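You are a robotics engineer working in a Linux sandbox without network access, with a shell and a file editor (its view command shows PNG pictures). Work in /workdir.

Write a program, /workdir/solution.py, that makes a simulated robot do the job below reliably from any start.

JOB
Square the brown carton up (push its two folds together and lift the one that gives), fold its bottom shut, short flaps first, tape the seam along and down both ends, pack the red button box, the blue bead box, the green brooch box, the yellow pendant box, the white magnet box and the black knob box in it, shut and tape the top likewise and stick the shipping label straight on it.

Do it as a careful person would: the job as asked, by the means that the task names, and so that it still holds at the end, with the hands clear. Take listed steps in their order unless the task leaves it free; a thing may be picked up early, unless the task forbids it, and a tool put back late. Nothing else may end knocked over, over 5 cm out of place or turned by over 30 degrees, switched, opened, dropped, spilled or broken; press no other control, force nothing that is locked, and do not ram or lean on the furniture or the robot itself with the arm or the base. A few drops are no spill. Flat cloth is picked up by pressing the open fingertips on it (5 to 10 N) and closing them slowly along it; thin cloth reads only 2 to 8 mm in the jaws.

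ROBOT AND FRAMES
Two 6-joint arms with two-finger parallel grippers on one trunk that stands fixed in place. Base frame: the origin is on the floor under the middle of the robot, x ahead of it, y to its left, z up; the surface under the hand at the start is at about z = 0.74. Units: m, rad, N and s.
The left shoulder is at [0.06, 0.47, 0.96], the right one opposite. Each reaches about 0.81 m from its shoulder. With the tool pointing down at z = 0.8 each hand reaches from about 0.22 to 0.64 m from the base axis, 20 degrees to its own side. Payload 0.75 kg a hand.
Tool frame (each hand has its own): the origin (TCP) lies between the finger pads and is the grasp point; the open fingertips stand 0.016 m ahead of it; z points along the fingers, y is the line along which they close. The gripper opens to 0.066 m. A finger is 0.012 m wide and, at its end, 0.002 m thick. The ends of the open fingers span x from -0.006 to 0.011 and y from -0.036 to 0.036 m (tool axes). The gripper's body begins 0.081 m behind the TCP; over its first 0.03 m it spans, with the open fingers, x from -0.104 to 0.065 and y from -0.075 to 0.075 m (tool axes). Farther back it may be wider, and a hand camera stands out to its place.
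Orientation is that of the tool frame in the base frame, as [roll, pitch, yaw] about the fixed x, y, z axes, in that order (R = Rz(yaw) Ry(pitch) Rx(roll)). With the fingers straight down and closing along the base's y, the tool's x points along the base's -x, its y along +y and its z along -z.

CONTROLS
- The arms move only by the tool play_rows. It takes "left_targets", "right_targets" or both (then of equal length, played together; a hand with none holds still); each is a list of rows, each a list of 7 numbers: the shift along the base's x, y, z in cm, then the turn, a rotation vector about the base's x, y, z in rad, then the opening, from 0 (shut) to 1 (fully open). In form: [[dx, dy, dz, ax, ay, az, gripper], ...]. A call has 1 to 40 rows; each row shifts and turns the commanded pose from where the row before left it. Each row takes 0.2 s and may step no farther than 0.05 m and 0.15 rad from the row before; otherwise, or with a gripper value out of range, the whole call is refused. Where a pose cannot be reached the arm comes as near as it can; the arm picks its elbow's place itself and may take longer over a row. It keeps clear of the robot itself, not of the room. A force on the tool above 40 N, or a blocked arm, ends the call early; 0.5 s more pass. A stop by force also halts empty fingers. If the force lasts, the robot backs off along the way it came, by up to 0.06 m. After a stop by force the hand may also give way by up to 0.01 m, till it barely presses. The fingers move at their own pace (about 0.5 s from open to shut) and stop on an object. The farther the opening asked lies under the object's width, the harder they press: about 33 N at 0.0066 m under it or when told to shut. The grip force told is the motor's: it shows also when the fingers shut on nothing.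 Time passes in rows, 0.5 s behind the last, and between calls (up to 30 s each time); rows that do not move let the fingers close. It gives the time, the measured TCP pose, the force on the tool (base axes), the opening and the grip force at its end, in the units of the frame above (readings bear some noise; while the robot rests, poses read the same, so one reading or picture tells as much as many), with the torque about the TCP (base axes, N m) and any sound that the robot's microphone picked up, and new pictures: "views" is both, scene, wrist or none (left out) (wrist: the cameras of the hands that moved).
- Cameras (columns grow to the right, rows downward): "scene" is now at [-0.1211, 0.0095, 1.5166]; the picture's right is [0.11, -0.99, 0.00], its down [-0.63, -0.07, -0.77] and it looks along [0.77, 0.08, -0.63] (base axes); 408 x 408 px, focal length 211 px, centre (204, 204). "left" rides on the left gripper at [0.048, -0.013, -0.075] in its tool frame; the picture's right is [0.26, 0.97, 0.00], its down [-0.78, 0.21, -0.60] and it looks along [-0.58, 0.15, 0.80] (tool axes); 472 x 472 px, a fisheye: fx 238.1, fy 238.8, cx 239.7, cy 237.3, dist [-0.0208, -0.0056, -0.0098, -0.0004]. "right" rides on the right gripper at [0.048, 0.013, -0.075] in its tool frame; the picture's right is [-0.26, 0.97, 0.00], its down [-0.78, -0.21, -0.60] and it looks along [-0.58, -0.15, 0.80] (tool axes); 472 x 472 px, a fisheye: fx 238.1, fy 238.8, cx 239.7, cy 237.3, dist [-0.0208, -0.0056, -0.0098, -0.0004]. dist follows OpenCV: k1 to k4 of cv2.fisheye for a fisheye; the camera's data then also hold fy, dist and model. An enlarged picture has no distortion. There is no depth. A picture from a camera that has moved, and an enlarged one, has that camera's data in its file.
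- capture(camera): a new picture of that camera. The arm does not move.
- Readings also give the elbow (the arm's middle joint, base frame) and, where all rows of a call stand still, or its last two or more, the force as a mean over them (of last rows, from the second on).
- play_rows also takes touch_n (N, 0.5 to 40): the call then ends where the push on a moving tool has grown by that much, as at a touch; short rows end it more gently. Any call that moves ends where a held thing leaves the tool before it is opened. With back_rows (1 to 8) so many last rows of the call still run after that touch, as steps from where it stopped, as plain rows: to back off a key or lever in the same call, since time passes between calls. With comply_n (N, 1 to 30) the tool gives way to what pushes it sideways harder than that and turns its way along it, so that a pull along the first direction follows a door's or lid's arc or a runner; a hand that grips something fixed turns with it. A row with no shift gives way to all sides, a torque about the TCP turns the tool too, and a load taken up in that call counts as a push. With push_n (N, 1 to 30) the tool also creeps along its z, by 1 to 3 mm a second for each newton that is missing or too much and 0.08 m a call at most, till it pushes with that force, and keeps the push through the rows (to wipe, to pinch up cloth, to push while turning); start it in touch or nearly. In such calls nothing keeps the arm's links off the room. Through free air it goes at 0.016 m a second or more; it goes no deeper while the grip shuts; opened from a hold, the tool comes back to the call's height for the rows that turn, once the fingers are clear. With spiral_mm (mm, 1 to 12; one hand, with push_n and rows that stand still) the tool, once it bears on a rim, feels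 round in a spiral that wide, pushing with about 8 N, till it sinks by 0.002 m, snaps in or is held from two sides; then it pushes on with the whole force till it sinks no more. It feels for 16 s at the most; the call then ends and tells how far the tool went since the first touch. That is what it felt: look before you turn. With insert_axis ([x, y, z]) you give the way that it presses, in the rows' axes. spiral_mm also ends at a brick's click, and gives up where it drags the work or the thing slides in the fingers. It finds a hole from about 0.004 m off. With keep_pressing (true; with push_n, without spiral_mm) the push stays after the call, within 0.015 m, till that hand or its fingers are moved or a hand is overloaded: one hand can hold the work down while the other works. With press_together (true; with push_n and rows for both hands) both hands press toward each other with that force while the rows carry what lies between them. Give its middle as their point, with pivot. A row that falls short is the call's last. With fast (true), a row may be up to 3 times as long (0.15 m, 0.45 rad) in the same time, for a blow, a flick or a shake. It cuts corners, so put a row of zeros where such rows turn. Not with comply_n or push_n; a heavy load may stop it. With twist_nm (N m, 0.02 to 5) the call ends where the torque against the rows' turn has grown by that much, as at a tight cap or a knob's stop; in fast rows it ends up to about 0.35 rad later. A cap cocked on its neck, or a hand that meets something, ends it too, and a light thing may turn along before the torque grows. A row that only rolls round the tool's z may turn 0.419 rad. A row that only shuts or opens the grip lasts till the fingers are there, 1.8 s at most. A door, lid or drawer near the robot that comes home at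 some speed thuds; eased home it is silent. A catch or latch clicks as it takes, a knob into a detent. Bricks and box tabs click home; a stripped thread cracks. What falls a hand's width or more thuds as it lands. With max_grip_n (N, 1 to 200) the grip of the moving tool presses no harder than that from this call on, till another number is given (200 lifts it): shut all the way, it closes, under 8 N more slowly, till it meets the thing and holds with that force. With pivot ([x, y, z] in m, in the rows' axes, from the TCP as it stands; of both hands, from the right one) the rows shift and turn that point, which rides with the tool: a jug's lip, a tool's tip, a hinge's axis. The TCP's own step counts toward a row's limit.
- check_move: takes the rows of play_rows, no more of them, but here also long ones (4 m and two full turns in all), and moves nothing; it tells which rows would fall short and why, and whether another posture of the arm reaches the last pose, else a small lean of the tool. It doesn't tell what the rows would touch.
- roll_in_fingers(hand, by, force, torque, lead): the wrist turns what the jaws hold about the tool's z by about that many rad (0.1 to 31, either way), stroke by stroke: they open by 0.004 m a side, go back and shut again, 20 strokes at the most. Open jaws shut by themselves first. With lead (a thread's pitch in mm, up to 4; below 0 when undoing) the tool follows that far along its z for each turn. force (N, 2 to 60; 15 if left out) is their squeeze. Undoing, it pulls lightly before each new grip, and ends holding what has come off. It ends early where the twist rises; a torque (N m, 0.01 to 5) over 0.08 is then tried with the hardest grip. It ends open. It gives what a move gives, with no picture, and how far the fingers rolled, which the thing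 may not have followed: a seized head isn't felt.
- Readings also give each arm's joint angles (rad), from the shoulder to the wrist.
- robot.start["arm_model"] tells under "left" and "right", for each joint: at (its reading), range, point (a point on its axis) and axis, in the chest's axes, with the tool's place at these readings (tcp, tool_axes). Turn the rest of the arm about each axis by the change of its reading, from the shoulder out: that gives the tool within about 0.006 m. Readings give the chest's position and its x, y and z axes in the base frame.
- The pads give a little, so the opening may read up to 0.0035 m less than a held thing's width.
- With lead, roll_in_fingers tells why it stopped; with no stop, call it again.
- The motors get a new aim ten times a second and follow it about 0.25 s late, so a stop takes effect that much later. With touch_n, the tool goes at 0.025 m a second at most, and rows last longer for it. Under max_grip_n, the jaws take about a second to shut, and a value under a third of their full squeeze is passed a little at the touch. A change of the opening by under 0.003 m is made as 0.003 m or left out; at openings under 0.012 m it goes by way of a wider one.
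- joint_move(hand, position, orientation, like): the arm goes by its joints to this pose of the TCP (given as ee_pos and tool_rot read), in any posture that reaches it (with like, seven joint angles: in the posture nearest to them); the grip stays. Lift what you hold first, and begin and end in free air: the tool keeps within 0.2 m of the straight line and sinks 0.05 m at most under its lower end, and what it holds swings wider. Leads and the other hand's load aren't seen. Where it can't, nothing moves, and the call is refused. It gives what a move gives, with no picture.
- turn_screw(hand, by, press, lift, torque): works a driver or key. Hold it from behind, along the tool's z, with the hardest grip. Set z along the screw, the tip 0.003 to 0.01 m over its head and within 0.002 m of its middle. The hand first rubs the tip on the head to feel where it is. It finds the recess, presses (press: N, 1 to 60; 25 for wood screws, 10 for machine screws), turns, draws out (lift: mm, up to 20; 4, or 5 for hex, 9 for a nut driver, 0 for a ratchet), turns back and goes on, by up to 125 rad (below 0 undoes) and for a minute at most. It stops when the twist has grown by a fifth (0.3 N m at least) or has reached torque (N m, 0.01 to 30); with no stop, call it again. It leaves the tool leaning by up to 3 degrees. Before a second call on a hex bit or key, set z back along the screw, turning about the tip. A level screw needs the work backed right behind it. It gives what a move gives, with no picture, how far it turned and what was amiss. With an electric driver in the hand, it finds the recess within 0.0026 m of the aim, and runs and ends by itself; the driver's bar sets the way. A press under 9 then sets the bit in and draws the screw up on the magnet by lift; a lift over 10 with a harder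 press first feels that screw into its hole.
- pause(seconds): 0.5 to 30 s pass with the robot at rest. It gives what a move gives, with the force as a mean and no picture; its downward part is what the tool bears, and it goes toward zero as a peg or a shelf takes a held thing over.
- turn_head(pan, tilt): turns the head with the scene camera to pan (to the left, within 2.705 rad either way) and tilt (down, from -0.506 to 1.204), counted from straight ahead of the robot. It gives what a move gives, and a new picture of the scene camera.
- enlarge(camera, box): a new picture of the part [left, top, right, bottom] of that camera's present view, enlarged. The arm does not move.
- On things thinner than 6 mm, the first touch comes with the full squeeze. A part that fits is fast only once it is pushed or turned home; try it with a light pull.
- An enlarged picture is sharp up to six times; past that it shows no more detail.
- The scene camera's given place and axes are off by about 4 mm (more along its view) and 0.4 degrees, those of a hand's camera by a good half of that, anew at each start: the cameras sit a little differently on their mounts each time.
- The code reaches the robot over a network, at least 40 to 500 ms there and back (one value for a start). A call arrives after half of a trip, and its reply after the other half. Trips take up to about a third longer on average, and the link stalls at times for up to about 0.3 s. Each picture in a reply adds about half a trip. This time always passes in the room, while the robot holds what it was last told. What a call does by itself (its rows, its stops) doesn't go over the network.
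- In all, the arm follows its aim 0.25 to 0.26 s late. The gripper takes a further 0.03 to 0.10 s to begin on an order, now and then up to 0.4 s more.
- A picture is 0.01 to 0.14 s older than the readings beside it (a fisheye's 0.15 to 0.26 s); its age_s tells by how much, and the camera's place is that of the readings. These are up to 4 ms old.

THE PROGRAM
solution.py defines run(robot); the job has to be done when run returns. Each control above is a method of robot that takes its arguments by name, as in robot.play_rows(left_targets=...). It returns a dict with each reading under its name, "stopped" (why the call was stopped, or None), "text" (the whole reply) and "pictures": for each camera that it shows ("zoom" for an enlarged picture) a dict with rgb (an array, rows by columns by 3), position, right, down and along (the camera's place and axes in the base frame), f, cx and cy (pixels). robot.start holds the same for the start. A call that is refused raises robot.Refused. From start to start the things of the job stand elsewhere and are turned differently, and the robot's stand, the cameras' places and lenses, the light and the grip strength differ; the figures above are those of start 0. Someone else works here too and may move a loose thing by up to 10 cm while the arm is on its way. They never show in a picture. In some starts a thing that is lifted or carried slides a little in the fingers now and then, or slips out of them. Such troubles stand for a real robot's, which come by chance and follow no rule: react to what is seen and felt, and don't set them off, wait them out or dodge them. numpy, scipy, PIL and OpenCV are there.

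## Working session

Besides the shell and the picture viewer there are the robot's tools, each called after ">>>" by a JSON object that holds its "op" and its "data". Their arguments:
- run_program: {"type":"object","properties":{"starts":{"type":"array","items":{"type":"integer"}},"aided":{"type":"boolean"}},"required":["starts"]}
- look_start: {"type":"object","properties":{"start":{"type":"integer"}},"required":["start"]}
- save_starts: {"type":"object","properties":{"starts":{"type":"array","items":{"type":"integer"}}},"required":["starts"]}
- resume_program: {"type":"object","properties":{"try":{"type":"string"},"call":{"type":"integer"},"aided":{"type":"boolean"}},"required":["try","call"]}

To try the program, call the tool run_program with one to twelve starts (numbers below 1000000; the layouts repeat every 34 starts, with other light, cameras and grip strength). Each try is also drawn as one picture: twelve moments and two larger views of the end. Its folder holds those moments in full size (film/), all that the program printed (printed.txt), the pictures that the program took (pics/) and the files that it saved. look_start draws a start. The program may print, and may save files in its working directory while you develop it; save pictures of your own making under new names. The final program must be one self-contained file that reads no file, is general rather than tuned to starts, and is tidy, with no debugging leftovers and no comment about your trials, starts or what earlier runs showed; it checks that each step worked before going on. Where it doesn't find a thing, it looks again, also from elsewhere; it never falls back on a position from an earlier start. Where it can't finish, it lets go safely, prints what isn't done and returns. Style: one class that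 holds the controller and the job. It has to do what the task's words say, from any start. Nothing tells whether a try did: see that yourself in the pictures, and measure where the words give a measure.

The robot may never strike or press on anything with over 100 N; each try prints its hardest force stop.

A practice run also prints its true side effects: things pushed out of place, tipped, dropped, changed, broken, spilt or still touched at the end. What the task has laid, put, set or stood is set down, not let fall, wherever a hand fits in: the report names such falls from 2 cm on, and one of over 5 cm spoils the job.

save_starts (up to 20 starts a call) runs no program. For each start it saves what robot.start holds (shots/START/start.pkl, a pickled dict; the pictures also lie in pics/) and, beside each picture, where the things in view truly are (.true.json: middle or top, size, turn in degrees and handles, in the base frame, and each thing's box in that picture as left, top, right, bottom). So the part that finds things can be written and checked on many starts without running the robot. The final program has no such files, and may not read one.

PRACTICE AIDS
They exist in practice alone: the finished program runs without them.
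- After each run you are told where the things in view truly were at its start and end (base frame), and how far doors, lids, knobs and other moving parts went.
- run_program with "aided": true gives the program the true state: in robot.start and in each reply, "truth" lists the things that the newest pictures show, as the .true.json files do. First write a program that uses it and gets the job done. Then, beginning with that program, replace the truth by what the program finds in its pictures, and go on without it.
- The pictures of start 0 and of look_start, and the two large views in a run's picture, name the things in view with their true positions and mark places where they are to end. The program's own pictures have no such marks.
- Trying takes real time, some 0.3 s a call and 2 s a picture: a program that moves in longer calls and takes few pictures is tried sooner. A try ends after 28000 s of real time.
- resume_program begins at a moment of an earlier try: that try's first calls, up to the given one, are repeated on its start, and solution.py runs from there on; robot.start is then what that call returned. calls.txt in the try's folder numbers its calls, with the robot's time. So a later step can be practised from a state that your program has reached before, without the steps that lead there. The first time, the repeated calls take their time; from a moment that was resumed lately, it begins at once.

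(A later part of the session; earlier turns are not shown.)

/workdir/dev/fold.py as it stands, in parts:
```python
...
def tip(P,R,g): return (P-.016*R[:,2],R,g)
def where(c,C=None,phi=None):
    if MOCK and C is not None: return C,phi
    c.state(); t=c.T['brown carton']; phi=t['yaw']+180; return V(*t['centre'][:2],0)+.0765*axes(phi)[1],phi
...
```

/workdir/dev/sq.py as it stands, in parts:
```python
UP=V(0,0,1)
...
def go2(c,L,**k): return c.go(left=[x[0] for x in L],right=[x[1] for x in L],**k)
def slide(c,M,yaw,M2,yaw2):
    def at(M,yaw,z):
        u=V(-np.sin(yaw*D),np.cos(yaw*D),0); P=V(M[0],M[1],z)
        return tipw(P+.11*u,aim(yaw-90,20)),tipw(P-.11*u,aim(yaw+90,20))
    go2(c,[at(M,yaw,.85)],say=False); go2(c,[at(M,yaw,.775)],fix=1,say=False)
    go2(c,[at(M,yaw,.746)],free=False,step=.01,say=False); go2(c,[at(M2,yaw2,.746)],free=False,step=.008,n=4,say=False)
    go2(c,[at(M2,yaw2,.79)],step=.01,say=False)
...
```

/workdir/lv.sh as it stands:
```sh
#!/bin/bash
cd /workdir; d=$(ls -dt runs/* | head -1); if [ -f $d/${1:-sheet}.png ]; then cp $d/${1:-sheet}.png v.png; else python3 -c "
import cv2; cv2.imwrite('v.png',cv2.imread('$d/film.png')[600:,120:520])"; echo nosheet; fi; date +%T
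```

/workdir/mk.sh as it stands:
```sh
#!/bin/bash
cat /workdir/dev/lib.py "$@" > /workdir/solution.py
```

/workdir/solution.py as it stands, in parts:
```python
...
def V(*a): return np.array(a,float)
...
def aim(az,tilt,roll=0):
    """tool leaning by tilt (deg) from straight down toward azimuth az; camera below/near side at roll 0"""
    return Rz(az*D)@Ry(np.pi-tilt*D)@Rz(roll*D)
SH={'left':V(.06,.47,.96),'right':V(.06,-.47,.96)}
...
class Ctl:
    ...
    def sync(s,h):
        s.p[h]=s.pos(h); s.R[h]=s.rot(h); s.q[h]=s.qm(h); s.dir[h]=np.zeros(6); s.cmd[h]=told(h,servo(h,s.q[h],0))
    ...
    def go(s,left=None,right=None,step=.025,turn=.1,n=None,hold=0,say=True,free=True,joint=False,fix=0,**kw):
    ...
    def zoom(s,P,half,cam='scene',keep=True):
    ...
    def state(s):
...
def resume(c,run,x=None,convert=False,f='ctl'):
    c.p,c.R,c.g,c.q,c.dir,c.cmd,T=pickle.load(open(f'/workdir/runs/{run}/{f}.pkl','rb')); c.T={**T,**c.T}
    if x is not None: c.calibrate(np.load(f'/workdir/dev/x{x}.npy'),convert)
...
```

>>> {"op": "resume_program", "data": {"try": "056_start4", "call": 220, "aided": true}}

```text
start 4: the program ran to its end; ended at 274 s after 26 calls; force stops 0; side effects: none; picture: runs/057_start4/film.png
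truly, at the start (base frame, m): red button box middle [0.395, 0.397, 0.769], turned -87.0 degrees; brown carton inside top [0.423, 0.1, 0.818], turned -90.0 degrees; blue bead box middle [0.395, 0.303, 0.769], turned -94.0 degrees; green brooch box middle [0.485, 0.397, 0.769], turned -89.0 degrees; yellow pendant box middle [0.485, 0.303, 0.769], turned -87.0 degrees; white magnet box middle [0.575, 0.397, 0.769], turned -94.0 degrees; black knob box middle [0.575, 0.303, 0.769], turned -89.0 degrees; shipping label middle [0.5, -0.407, 0.827], turned -90.0 degrees; brown carton back bottom flap middle [0.379, -0.05, 0.751], turned to 0.0 degrees (shut 90.0, open 0.0); brown carton front bottom flap middle [0.379, 0.1, 0.742], turned to 0.0 degrees (shut 90.0, open 0.0); brown carton left bottom flap middle [0.383, 0.13, 0.748], turned to 0.0 degrees (shut 90.0, open 0.0); brown carton back wall middle [0.466, -0.05, 0.751], turned to 178.0 degrees (shut 90.0, open 0.0); brown carton left wall middle [0.465, 0.13, 0.748], turned to 2.0 degrees (shut 90.0, open 0.0); brown carton back top flap middle [0.552, -0.05, 0.751], turned to 0.0 degrees (shut 90.0, open 0.0); brown carton front top flap middle [0.552, 0.1, 0.742], turned to 0.0 degrees (shut 90.0, open 0.0); brown carton left top flap middle [0.548, 0.13, 0.748], turned to 0.0 degrees (shut 90.0, open 0.0)
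truly, at the end (base frame, m): brown carton middle [0.365, 0.03, 0.864], turned -82.0 degrees; red button box middle [0.395, 0.397, 0.769], turned -87.0 degrees; brown carton inside top [0.441, 0.041, 0.906], turned -82.0 degrees; blue bead box middle [0.395, 0.303, 0.769], turned -94.0 degrees; green brooch box middle [0.485, 0.397, 0.769], turned -89.0 degrees; yellow pendant box middle [0.485, 0.303, 0.769], turned -87.0 degrees; white magnet box middle [0.575, 0.397, 0.769], turned -94.0 degrees; black knob box middle [0.575, 0.303, 0.769], turned -89.0 degrees; shipping label middle [0.5, -0.407, 0.827], turned -90.0 degrees; brown carton right bottom flap middle [0.451, -0.027, 0.908], turned to 90.0 degrees (shut 90.0, open 0.0); brown carton left bottom flap middle [0.432, 0.109, 0.908], turned to 90.0 degrees (shut 90.0, open 0.0); brown carton right wall middle [0.456, -0.065, 0.864], turned to 89.8 degrees (shut 90.0, open 0.0); brown carton left wall middle [0.426, 0.147, 0.864], turned to 89.8 degrees (shut 90.0, open 0.0); brown carton back bottom flap middle [0.48, 0.046, 0.912], turned to 90.3 degrees (shut 90.0, open 0.0); brown carton front bottom flap middle [0.403, 0.036, 0.912], turned to 90.3 degrees (shut 90.0, open 0.0); brown carton back wall middle [0.517, 0.051, 0.864], turned to 90.2 degrees (shut 90.0, open 0.0)
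truly, parts that move: brown carton back bottom flap turns from 90 (shut) to 0 (open) degrees: 0 at the start, 0 to 90.3 on the way, 90.3 at the end; brown carton front bottom flap turns from 90 (shut) to 0 (open) degrees: 0 at the start, 0 to 90.3 on the way, 90.3 at the end; brown carton left bottom flap turns from 90 (shut) to 0 (open) degrees: 0 at the start, 0 to 90 on the way, 90 at the end; brown carton back wall turns from 90 (shut) to 0 (open) degrees: 178 at the start, 90.2 to 178 on the way, 90.2 at the end; brown carton left wall turns from 90 (shut) to 0 (open) degrees: 2 at the start, 2 to 89.8 on the way, 89.8 at the end; brown carton back top flap turns from 90 (shut) to 0 (open) degrees: 0 at the start, 0 to 1.6 on the way, 1 at the end; brown carton front top flap turns from 90 (shut) to 0 (open) degrees: 0 at the start, -0.1 to 0 on the way, -0.1 at the end; brown carton left top flap turns from 90 (shut) to 0 (open) degrees: 0 at the start, 0 to 2.4 on the way, 2.4 at the end
    C[0.326, 0.042, 0.864] yaw-90.0 tilt90 bbf=90 btf=1 bw=90 fbf=90 in[0.403, 0.042, 0.906] -90.0 lbf=90 ltf=0 lw=90
t262 l[354 169 855] e[ 7 11 -7] r2.4 F[-5 17  3] w0.0/26 r[354 -87 855] e[  8 -12  -7] r2.4 F[ -3 -18   3] w0.0/26
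    C[0.327, 0.041, 0.864] yaw-90.0 tilt90 bbf=90 btf=1 bw=90 fbf=90 ftf=-0 in[0.403, 0.042, 0.906] -90.0 lbf=90 ltf=0 lw=90
t264 l[368 169 891] e[ 8 10 -5] r2.5 F[-2 14 -4] w0.0/25 r[368 -87 889] e[  8 -12  -7] r2.3 F[ -2 -15  -4] w0.0/26
    C[0.327, 0.042, 0.864] yaw-91.0 tilt90 bbf=90 btf=1 bw=90 fbf=90 ftf=-0 in[0.403, 0.041, 0.906] -91.0 lbf=90 ltf=0 lw=90
t265 l[387 168 912] e[ 7 10 -6] r1.8 F[-6 15  0] w0.0/26 r[387 -86 912] e[  7 -12  -6] r2.1 F[ -7 -16   0] w0.0/26
    C[0.328, 0.041, 0.866] yaw-90.0 tilt91 bbf=90 bw=90 fbf=90 in[0.405, 0.041, 0.907] -90.0 lbf=90 ltf=0 lw=90 rbf=90 rtf=-0 rw=90
t267 l[411 167 922] e[ 7  9 -5] r1.6 F[-6 13  1] w0.0/26 r[409 -86 923] e[  6 -12  -4] r1.8 F[ -7 -14   0] w0.0/26
    C[0.346, 0.042, 0.883] yaw-91.0 tilt97 fbf=90 in[0.427, 0.04, 0.915] -91.0 lbf=90 ltf=0 lw=90 rbf=90 rtf=-0 rw=90
t268 l[434 167 921] e[ 6  9 -1] r1.1 F[-8 12  4] w0.0/26 r[433 -86 922] e[  5 -11   1] r1.5 F[-10 -13   3] w0.0/26
    C[0.366, 0.042, 0.884] yaw-91.0 tilt100 fbf=90 in[0.449, 0.04, 0.913] -91.0 lbf=90 ltf=0 lw=90 rbf=90 rtf=-0 rw=90
t270 l[460 169 925] e[11 10 23] r2.6 F[-9 17 20] w0.0/26 r[460 -85 927] e[ 11 -10  25] r2.5 F[-12 -18  17] w0.0/26
    C[0.388, 0.043, 0.899] yaw-91.0 tilt107 fbf=90 in[0.474, 0.041, 0.916] -91.0 lbf=90 ltf=1 lw=90 rbf=90 rtf=-1 rw=90
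t272 l[468 172 868] e[ 4 14 -3] r1.9 F[-8 14  2] w0.0/26 r[482 -82 929] e[18 -8 58] r6.2 F[-13 -20  30] w0.0/26
    C[0.408, 0.046, 0.91] yaw-91.0 tilt114 fbf=90 in[0.495, 0.044, 0.917] -91.0 lbf=90 ltf=2 lw=90 rbf=90 rtf=-4 rw=90
    C[0.365, 0.03, 0.864] yaw-82.0 tilt90 bbf=90 bw=90 fbf=90 in[0.441, 0.041, 0.906] -82.0 lbf=90 lw=90 rbf=90 rw=90
```

```bash
cd /workdir && ./lv.sh
```

```text
15:39:51
```

View /workdir/v.png

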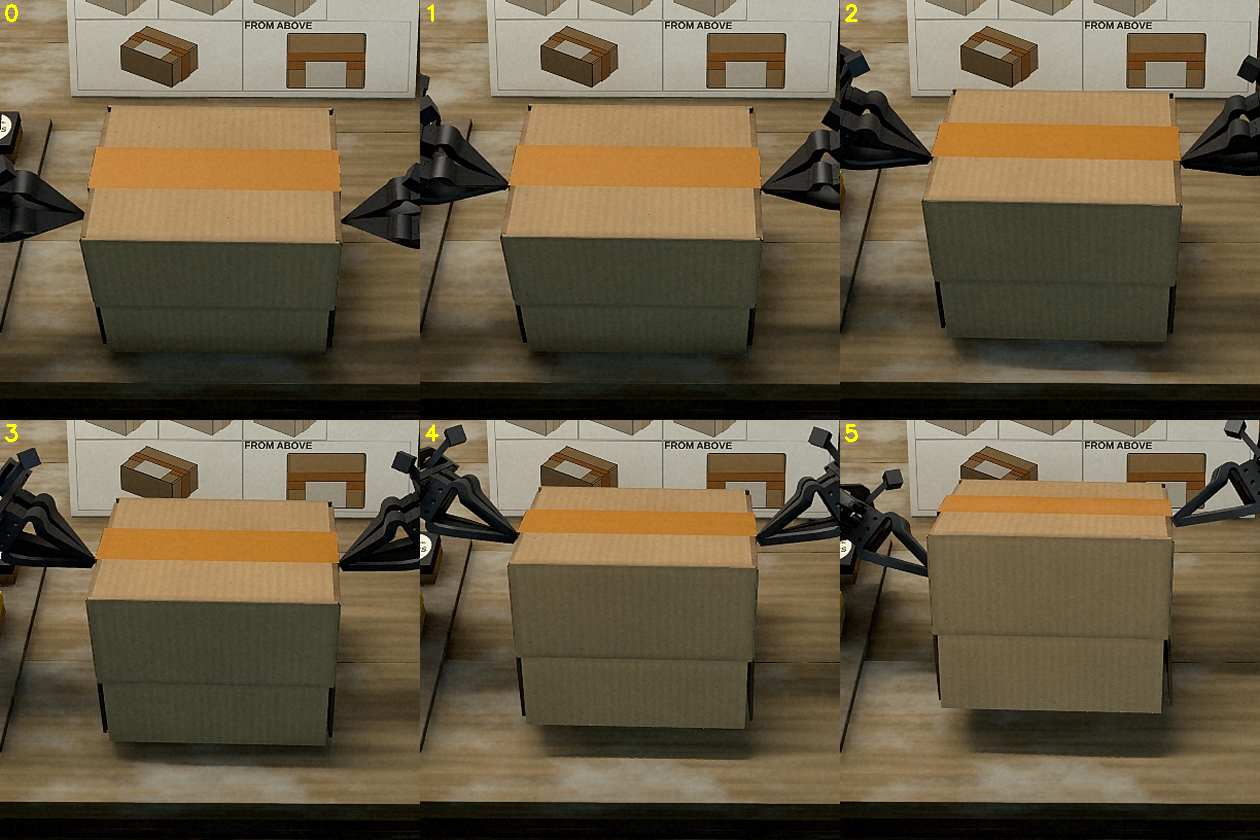

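```bash
cd /workdir && grep -l "slide(c," runs/*/solution.py | while read f; do if [ $(grep -c "slide(c," $f) -gt 1 ]; then echo $f; fi; done | head -3; cat > dev/e31.py <<'E'
def main(c):
    resume(c,'056_start4',4,False)
    for h in SH: c.sync(h); c.g[h]=1
    C,phi=where(c,V(.40,.04,0),90)
    def wall(lean,roll,g,z=.86,az=0,x=0):
        def at(out,dz=0): return [tip(C+V(x,s*(.11+out),z+dz),aim(-90*s+az*s,lean,roll*s),g) for s in(1,-1)]
        return at
    def corner(az,lean):
        def at(out,dz=0):
            w=[]
            for s in(1,-1):
                R=aim(-s*az,lean); w.append(tip(C+V(-.055,s*(.107+out),.875+dz)-s*.033*R[:,1],R,1))
            return w
        return at
    for name,at in(('A',wall(35,0,.65)),('B',wall(75,0,.65)),('D',wall(35,90,0)),('C',corner(45,30))):
        a=at(.04,.03); c.go(left=a[0],right=a[1],joint=True,say=False); go2(c,[at(.02)],fix=1,say=False); print(name)
        go2(c,[at(-.007)],free=False,step=.008,hold=1); go2(c,[at(-.007,.025)],free=False,step=.008); c.state(); c.zoom(C+.85*UP,.2)
        go2(c,[at(-.007,0),at(.03)],step=.008,say=False); C,phi=where(c,C,phi)
E
./mk.sh dev/sq.py dev/fold.py dev/e31.py; timeout 100 python3 dev/mock.py 4 055_start4
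```

```text
runs/020_start4/solution.py
runs/021_start4/solution.py
runs/022_start4/solution.pyTraceback (most recent call last):
  File "/workdir/dev/mock.py", line 38, in <module>
    with contextlib.redirect_stdout(io.StringIO()): runpy.run_path('/workdir/solution.py')['run'](r)
                                                    ~~~~~~~~~~~~~~~~~~~~~~~~~~~~~~~~~~~~~~~~~~~~~^^^
  File "/workdir/solution.py", line 179, in run
    try: main(c)
         ~~~~^^^
  File "/workdir/solution.py", line 402, in main
    a=at(.04,.03); c.go(left=a[0],right=a[1],joint=True,say=False); go2(c,[at(.02)],fix=1,say=False); print(name)
                   ~~~~^^^^^^^^^^^^^^^^^^^^^^^^^^^^^^^^^^^^^^^^^^^
  File "/workdir/solution.py", line 103, in go
    q1=ik(h,p1,R1,joint=='flip'); assert okq(q1),(h,p1,q1)
                                         ~~~^^^^
AssertionError: ('left', array([0.4   , 0.1992, 0.9031]), array([0.4461, 0.2264, 1.9542, 0.7736, 0.8339, 3.0892]))
```

```bash
cd /workdir; ls; ls dev
```

```text
dev
lv.sh
mk.sh
pics
runs
shots
solution.py
start0
stats0.py
v.png
body.py
cal.py
calib.py
e1.py
e10.py
e11.py
e12.py
e13.py
e14.py
e15.py
e16.py
e17.py
e18.py
e19.py
e2.py
e20.py
e21.py
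e22.py
e23.py
e24.py
e25.py
e26.py
e27.py
e28.py
e29.py
e3.py
e30.py
e31.py
e4.py
e5.py
e6.py
e7.py
e8.py
e9.py
fitcal.py
fold.py
fr.py
fr2.py
gv.py
k2.py
k3.py
k4.py
kin.py
lib.py
mkposes.py
mock.py
poses.py
rect.py
selposes.py
sq.py
x10.npy
x14.npy
x16.npy
x2.npy
x4.npy
```

```bash
cd /workdir; cat dev/lib.py
```

```text
import numpy as np, cv2, pickle, json
from scipy.spatial.transform import Rotation as Rot
np.set_printoptions(precision=4, suppress=True, linewidth=160)
D=np.pi/180
def Rx(a): c,s=np.cos(a),np.sin(a); return np.array([[1,0,0],[0,c,-s],[0,s,c]])
def Ry(a): c,s=np.cos(a),np.sin(a); return np.array([[c,0,s],[0,1,0],[-s,0,c]])
def Rz(a): c,s=np.cos(a),np.sin(a); return np.array([[c,-s,0],[s,c,0],[0,0,1]])
def V(*a): return np.array(a,float)
def unit(v): v=np.asarray(v,float); return v/np.linalg.norm(v)
def rv(R): return Rot.from_matrix(R).as_rotvec()
def mat(v): return Rot.from_rotvec(v).as_matrix()
def frame(z,y=None,x=None):
    z=unit(z)
    if y is not None:
        x=unit(np.cross(y,z)); y=np.cross(z,x)
    else:
        y=unit(np.cross(z,x)); x=np.cross(y,z)
    return np.c_[x,y,z]
DOWN=np.diag([-1.,1,-1])
def aim(az,tilt,roll=0):
    """tool leaning by tilt (deg) from straight down toward azimuth az; camera below/near side at roll 0"""
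    return Rz(az*D)@Ry(np.pi-tilt*D)@Rz(roll*D)
SH={'left':V(.06,.47,.96),'right':V(.06,-.47,.96)}
SG={'left':-1,'right':1}
OFF={h:np.zeros(6) for h in SH}; SHIFT={h:np.zeros(3) for h in SH}
LO=V(-3.054,-1.815,0.035,-3.054,-1.8326,-3.054);HI=V(3.054,1.2217,3.1067,3.054,2.199,3.054)
def fk(h,q):
    s=SG[h]; R=Rz(s*q[0])@Ry(q[1]); e=SH[h]+R@V(.0596,0,.3); R=R@Ry(q[2]); w=e+R@V(0,0,.3)
    R=R@Rz(s*q[3])@Ry(q[4])@Rz(s*q[5]); return w+.2*R[:,2],R,e,w
def ik(h,p,R,flip=False):
    s=SG[h]; w=p-.2*R[:,2]-SH[h]; a=np.arctan2(w[1],w[0]); r=np.hypot(w[0],w[1]); d=np.hypot(r,w[2])
    L1=np.hypot(.0596,.3);L2=.3;b=np.arctan2(.0596,.3)
    c=(d*d-L1*L1-L2*L2)/(2*L1*L2)
    if abs(c)>1: return None
    e=np.arccos(c); q2=np.arctan2(r,w[2])-np.arctan2(L2*np.sin(e),L1+L2*np.cos(e))-b; q3=e+b
    M=(Rz(a)@Ry(q2+q3)).T@R
    q5=np.arccos(np.clip(M[2,2],-1,1)); q4=np.arctan2(M[1,2],M[0,2]); q6=np.arctan2(M[2,1],-M[2,0])
    if flip: q5=-q5; q4=(q4+2*np.pi)%(2*np.pi)-np.pi; q6=(q6+2*np.pi)%(2*np.pi)-np.pi
    return V(s*a,q2,q3,s*q4,q5,s*q6)
def okq(q): return q is not None and np.all(q>LO) and np.all(q<HI)
def project(c,P):
    d=np.atleast_2d(P)-c['position']; x=d@c['right'];y=d@c['down'];z=d@c['along']
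    if c.get('model')=='fisheye':
        r=np.hypot(x,y)+1e-12;t=np.arctan2(r,z);k=c['dist'];td=t*(1+k[0]*t**2+k[1]*t**4+k[2]*t**6+k[3]*t**8)
        return np.c_[c['cx']+c['f']*td*x/r,c['cy']+c['fy']*td*y/r]
    return np.c_[c['cx']+c['f']*x/z,c['cy']+c['f']*y/z]
def ray(c,u,v):
    return unit(c['along']+(u-c['cx'])/c['f']*np.array(c['right'])+(v-c['cy'])/c['f']*np.array(c['down']))
def onz(c,u,v,z):
    d=ray(c,u,v); return c['position']+d*(z-c['position'][2])/d[2]
def iknear(h,p,R,q0):
    best=None
    for f in (False,True):
        q=ik(h,p,R,f)
        if q is None: return None
        for j in (3,5): q[j]+=2*np.pi*np.round((q0[j]-q[j])/(2*np.pi))
        if best is None or np.abs(q-q0).sum()<np.abs(best-q0).sum(): best=q
    return best
def told(h,q):
    p,R=fk(h,q-OFF[h])[:2]; return p-SHIFT[h],R
PLAY=V(.003,.012,.008,.003,.004,.002)
LOAD={h:0 for h in SH}
def servo(h,q,d):
    p,R,e,w=fk(h,q); s=SG[h]; y=Rz(s*q[0])[:,1]; R3=Rz(s*q[0])@Ry(q[1]+q[2])
    ax=np.array([V(0,0,0),y,y,s*R3[:,2],(R3@Rz(s*q[3]))[:,1],s*R[:,2]]); t=lambda r: ax@V(-r[1],r[0],0)
    te=t(e-SH[h])*V(0,1,0,0,0,0); tw=t(w-e)*V(0,1,1,0,0,0)
    G=25.4*te+17.8*tw+t(R@V(-.15,0,1.1)); tg=LOAD[h]*(te+tw+t(R@V(.04,-.018,.235)))
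    return q+d*(V(.0037,.0084,.0062,.0027,.0046,.0042)+V(0,.0013,.0006,.0027,.0005,0)*np.abs(G+4*tg))-V(0,.0024,.0011,.0066,.0025,.068)*G-V(0,.0173,.0087,.11,.038,.54)*tg
class Ctl:
    def __init__(s,robot):
        s.robot=robot; s.r=robot.start; s.T={}; s.n=0; s.cam={}; s.ims=[]
        s.p={};s.R={};s.g={};s.q={};s.dir={};s.cmd={}
        for h in SH:
            s.sync(h); s.g[h]=min(1,s.r[h+'_grip_width']/.066); 
            if s.g[h]>.98: s.g[h]=1
            if s.r[h+'_grasp_force']>3: s.g[h]=0
        s.take(s.r)
    def pos(s,h): return fk(h,s.qm(h))[0]
    def rot(s,h): return fk(h,s.qm(h))[1]
    def calibrate(s,x,convert=True):
        for h,e in(('left',x[6:21]),('right',x[21:36])):
            OFF[h]=np.array(e[:6]); SHIFT[h]=np.array(e[6:9]); SH[h]=SH[h]+SHIFT[h]
            if convert: s.q[h]=s.q[h]+OFF[h]; s.p[h],s.R[h]=fk(h,s.q[h])[:2]
    def F(s,h): return np.array(s.r[h+'_ft_force'])
    def qm(s,h): return iknear(h,s.r[h+'_ee_pos']+SHIFT[h],Rot.from_euler('xyz',s.r[h+'_tool_rot']).as_matrix(),np.array(s.r[h+'_joint angles'])[[0,1,3,4,5,6]])+OFF[h]
    def sync(s,h):
        s.p[h]=s.pos(h); s.R[h]=s.rot(h); s.q[h]=s.qm(h); s.dir[h]=np.zeros(6); s.cmd[h]=told(h,servo(h,s.q[h],0))
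    def take(s,r):
        if 'left_ee_pos' in r: s.r=r
        for t in r.get('truth') or []: s.T[t['name'].replace('brown carton ','')]=t
        for k,v in (r.get('pictures') or {}).items(): s.cam[k]=v
        return r
    def dump(s,f='ctl.pkl'): pickle.dump((s.p,s.R,s.g,s.q,s.dir,s.cmd,s.T),open(f,'wb'))
    def go(s,left=None,right=None,step=.025,turn=.1,n=None,hold=0,say=True,free=True,joint=False,fix=0,**kw):
        W={h:(list(w) if isinstance(w,list) else [w]) for h,w in(('left',left),('right',right)) if w is not None}
        m=max(len(w) for w in W.values()); N=np.ones(m,int); Q={}
        for h,w in W.items():
            w+= [(None,None,None)]*(m-len(w)); p,R,g,q=s.p[h],s.R[h],s.g[h],s.q[h]; Q[h]=[]
            for i,(p1,R1,g1) in enumerate(w):
                p1=p if p1 is None else np.asarray(p1,float); R1=R if R1 is None else R1; g1=g if g1 is None else g1
                w[i]=(p1,R1,g1); L=np.linalg.norm(p1-p); A=np.linalg.norm(rv(R1@R.T))
                if joint:
                    q1=ik(h,p1,R1,joint=='flip'); assert okq(q1),(h,p1,q1)
                    F=[fk(h,q+(q1-q)*t) for t in np.linspace(0,1,21)]; q=q1; Q[h].append(q1)
                    L=20*max(np.linalg.norm(a[0]-b[0]) for a,b in zip(F,F[1:])); A=20*max(np.linalg.norm(rv(a[1]@b[1].T)) for a,b in zip(F,F[1:]))
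                N[i]=max(N[i],np.ceil(L/step-1e-6),np.ceil(A/turn-1e-6),n or 1); p,R=p1,R1
        rows={};track={}
        for h,w in W.items():
            p,R,g,q,d,(cp,cR)=s.p[h],s.R[h],s.g[h],s.q[h],s.dir[h],s.cmd[h]; rows[h]=[];track[h]=[]
            for i,((p1,R1,g1),k) in enumerate(zip(w,N)):
                om=rv(R1@R.T); qa=q
                for t in np.arange(1,k+1)/k:
                    q1=qa+(Q[h][i]-qa)*t if joint else iknear(h,p+(p1-p)*t,mat(om*t)@R,q)
                    assert okq(q1),(h,p+(p1-p)*t,q1)
                    d=np.clip(d+(q1-q)/.002,-1,1); q=q1
                    a,B=told(h,servo(h,q,d)); gg=float(np.clip(g+(g1-g)*t,0,1))
                    dp=a-cp; dw=rv(B@cR.T); dp*=min(1,.0495/(np.linalg.norm(dp)+1e-9)); dw*=min(1,.148/(np.linalg.norm(dw)+1e-9))
                    cp=cp+dp;cR=mat(dw)@cR
                    rows[h].append([*map(float,dp*100),*map(float,dw),gg]); track[h].append((q,d,(cp,cR),gg))
                p,R,g=p1,R1,g1
            rows[h]+=[[0]*6+[rows[h][-1][6]]]*hold; track[h]+=[track[h][-1]]*hold
        tot=int(N.sum())+hold
        for a in range(0,tot,40):
            r=s.take(s.robot.play_rows(**{h+'_targets':x[a:a+40] for h,x in rows.items()},**kw))
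            for h in rows:
                s.q[h],s.dir[h],s.cmd[h],s.g[h]=track[h][min(a+40,tot)-1]; s.p[h],s.R[h]=fk(h,s.q[h])[:2]
            if r['stopped']: break
        if say:
            extra=[l for l in r['text'].split('\n') if not l.startswith(('left_','right_','chest','head','time_s')) and 'joints allow' not in l]
            print(f"t{r['time_s']:.0f}",*[f"{h[0]}{np.round(s.pos(h)*1000).astype(int)} e{np.round((s.pos(h)-s.p[h])*1000).astype(int)} r{np.linalg.norm(rv(s.rot(h)@s.R[h].T))/D:.1f} F{np.round(s.F(h)).astype(int)}"+(f" w{r[h+'_grip_width']*1000:.1f}/{r[h+'_grasp_force']:.0f}" if s.g[h]<.99 else '') for h in rows])
            extra=[l[:90] for l in extra if not l.startswith("stops so far")]
            if r["stopped"] or extra: print("   STOP",extra)
        elif "heard" in r["text"] or r["stopped"]: print("   ",[l[:90] for l in r["text"].split("\n") if "heard" in l],r["stopped"])
        for h in rows:
            if r['stopped']: s.sync(h)
            elif free is True or free==h:
                s.cmd[h]=told(h,servo(h,s.qm(h),s.dir[h])); s.q[h]=s.qm(h)
        if fix and not r['stopped']:
            bad=[h for h in rows if np.linalg.norm(s.pos(h)-s.p[h])>.002]
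            if bad: return s.go(**{h:(None,None,None) for h in bad},fix=fix-1,say=say,hold=1)
        return r
    def one(s,h,w,**kw): return s.go(**{h:w},**kw)
    def shot(s,cam='scene'):
        s.take(s.robot.capture(camera=cam)); im=s.cam[cam]['rgb']; s.ims.append(im); return s.cam[cam]
    def zoom(s,P,half,cam='scene',keep=True):
        if cam=='scene' and cam not in s.cam: s.shot(); s.ims.pop()
        c=s.cam.get('scene')
        if cam!='scene':
            c=dict(model='fisheye',f=238.1,fy=238.8,cx=239.7,cy=237.3,dist=[-0.0208,-0.0056,-0.0098,-0.0004],rgb=np.zeros((472,1))); h=cam; R=s.rot(h); sg=1 if h=='left' else -1
            c['position']=s.pos(h)+R@V(.048,-.013*sg,-.075); c['right']=R@V(.26*sg,.97,0); c['down']=R@V(-.78,.21*sg,-.6); c['along']=R@V(-.58,.15*sg,.8)
        u,v=project(c,P)[0]; W=c['rgb'].shape[0]
        k=half/np.linalg.norm(np.asarray(P)-c['position'])*c['f']; k=min(k,W/2)
        u=np.clip(u,k,W-k); v=np.clip(v,k,W-k)
        s.take(s.robot.enlarge(camera=cam,box=[int(u-k),int(v-k),int(u-k)+int(2*k),int(v-k)+int(2*k)]))
        if keep: s.ims.append(s.cam['zoom']['rgb'])
        return s.cam['zoom']
    def sheet(s,name='sheet',cols=3,size=450):
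        if not s.ims: return
        a=[cv2.resize(np.ascontiguousarray(i[...,::-1]),(size,size),interpolation=cv2.INTER_CUBIC) for i in s.ims]
        for i,x in enumerate(a): cv2.putText(x,str(i),(4,20),0,.7,(0,255,255),2)
        cols=min(cols,len(a))
        while len(a)%cols: a.append(a[0]*0)
        cv2.imwrite(name+'.png',np.vstack([np.hstack(a[i:i+cols]) for i in range(0,len(a),cols)])); s.ims=[]
    def state(s):
        t=s.take(s.robot.capture(camera='scene')).get('truth') or []
        o=[]
        for x in t:
            n=x['name']
            if n=='brown carton': o.append(f"C{x['centre']} yaw{x['yaw']} tilt{x.get('tilt')}")
            elif 'now' in x: o.append(''.join(w[0] for w in n.split()[2:])+f"={x['now']:.0f}")
            elif 'inside' in n: o.append(f"in{x['top']} {x['yaw']}")
        print('   ',' '.join(sorted(o)))
    def carton(s):
        t=s.T['inside']; y=t['yaw']*D; return np.array(t['top'])+.042*V(-np.sin(y),np.cos(y),0)
def run(robot):
    import faulthandler,sys
    faulthandler.dump_traceback_later(globals().get('LIMIT',600),exit=True,file=open('hang.txt','w'))
    c=Ctl(robot)
    try: main(c)
    finally: faulthandler.cancel_dump_traceback_later(); c.dump(); c.sheet(cols=getattr(c,'cols',3),size=getattr(c,'size',420))
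def resume(c,run,x=None,convert=False,f='ctl'):
    c.p,c.R,c.g,c.q,c.dir,c.cmd,T=pickle.load(open(f'/workdir/runs/{run}/{f}.pkl','rb')); c.T={**T,**c.T}
    if x is not None: c.calibrate(np.load(f'/workdir/dev/x{x}.npy'),convert)
def lookat(h,cam,target,roll_hint=V(0,0,1)):
    """tool pose that puts the wrist camera at cam looking at target (fingers' side up in the picture)"""
    sg=1 if h=='left' else -1
    a=unit(target-cam); dn=unit(roll_hint-a*(a@roll_hint)); W=np.c_[np.cross(dn,a),dn,a]
    A=unit(V(-.58,.15*sg,.8)); r=unit(V(.26*sg,.97,0)); r=unit(r-A*(A@r)); C=np.c_[r,np.cross(A,r),A]
    R=W@C.T; return cam-R@V(.048,-.013*sg,-.075),R
```

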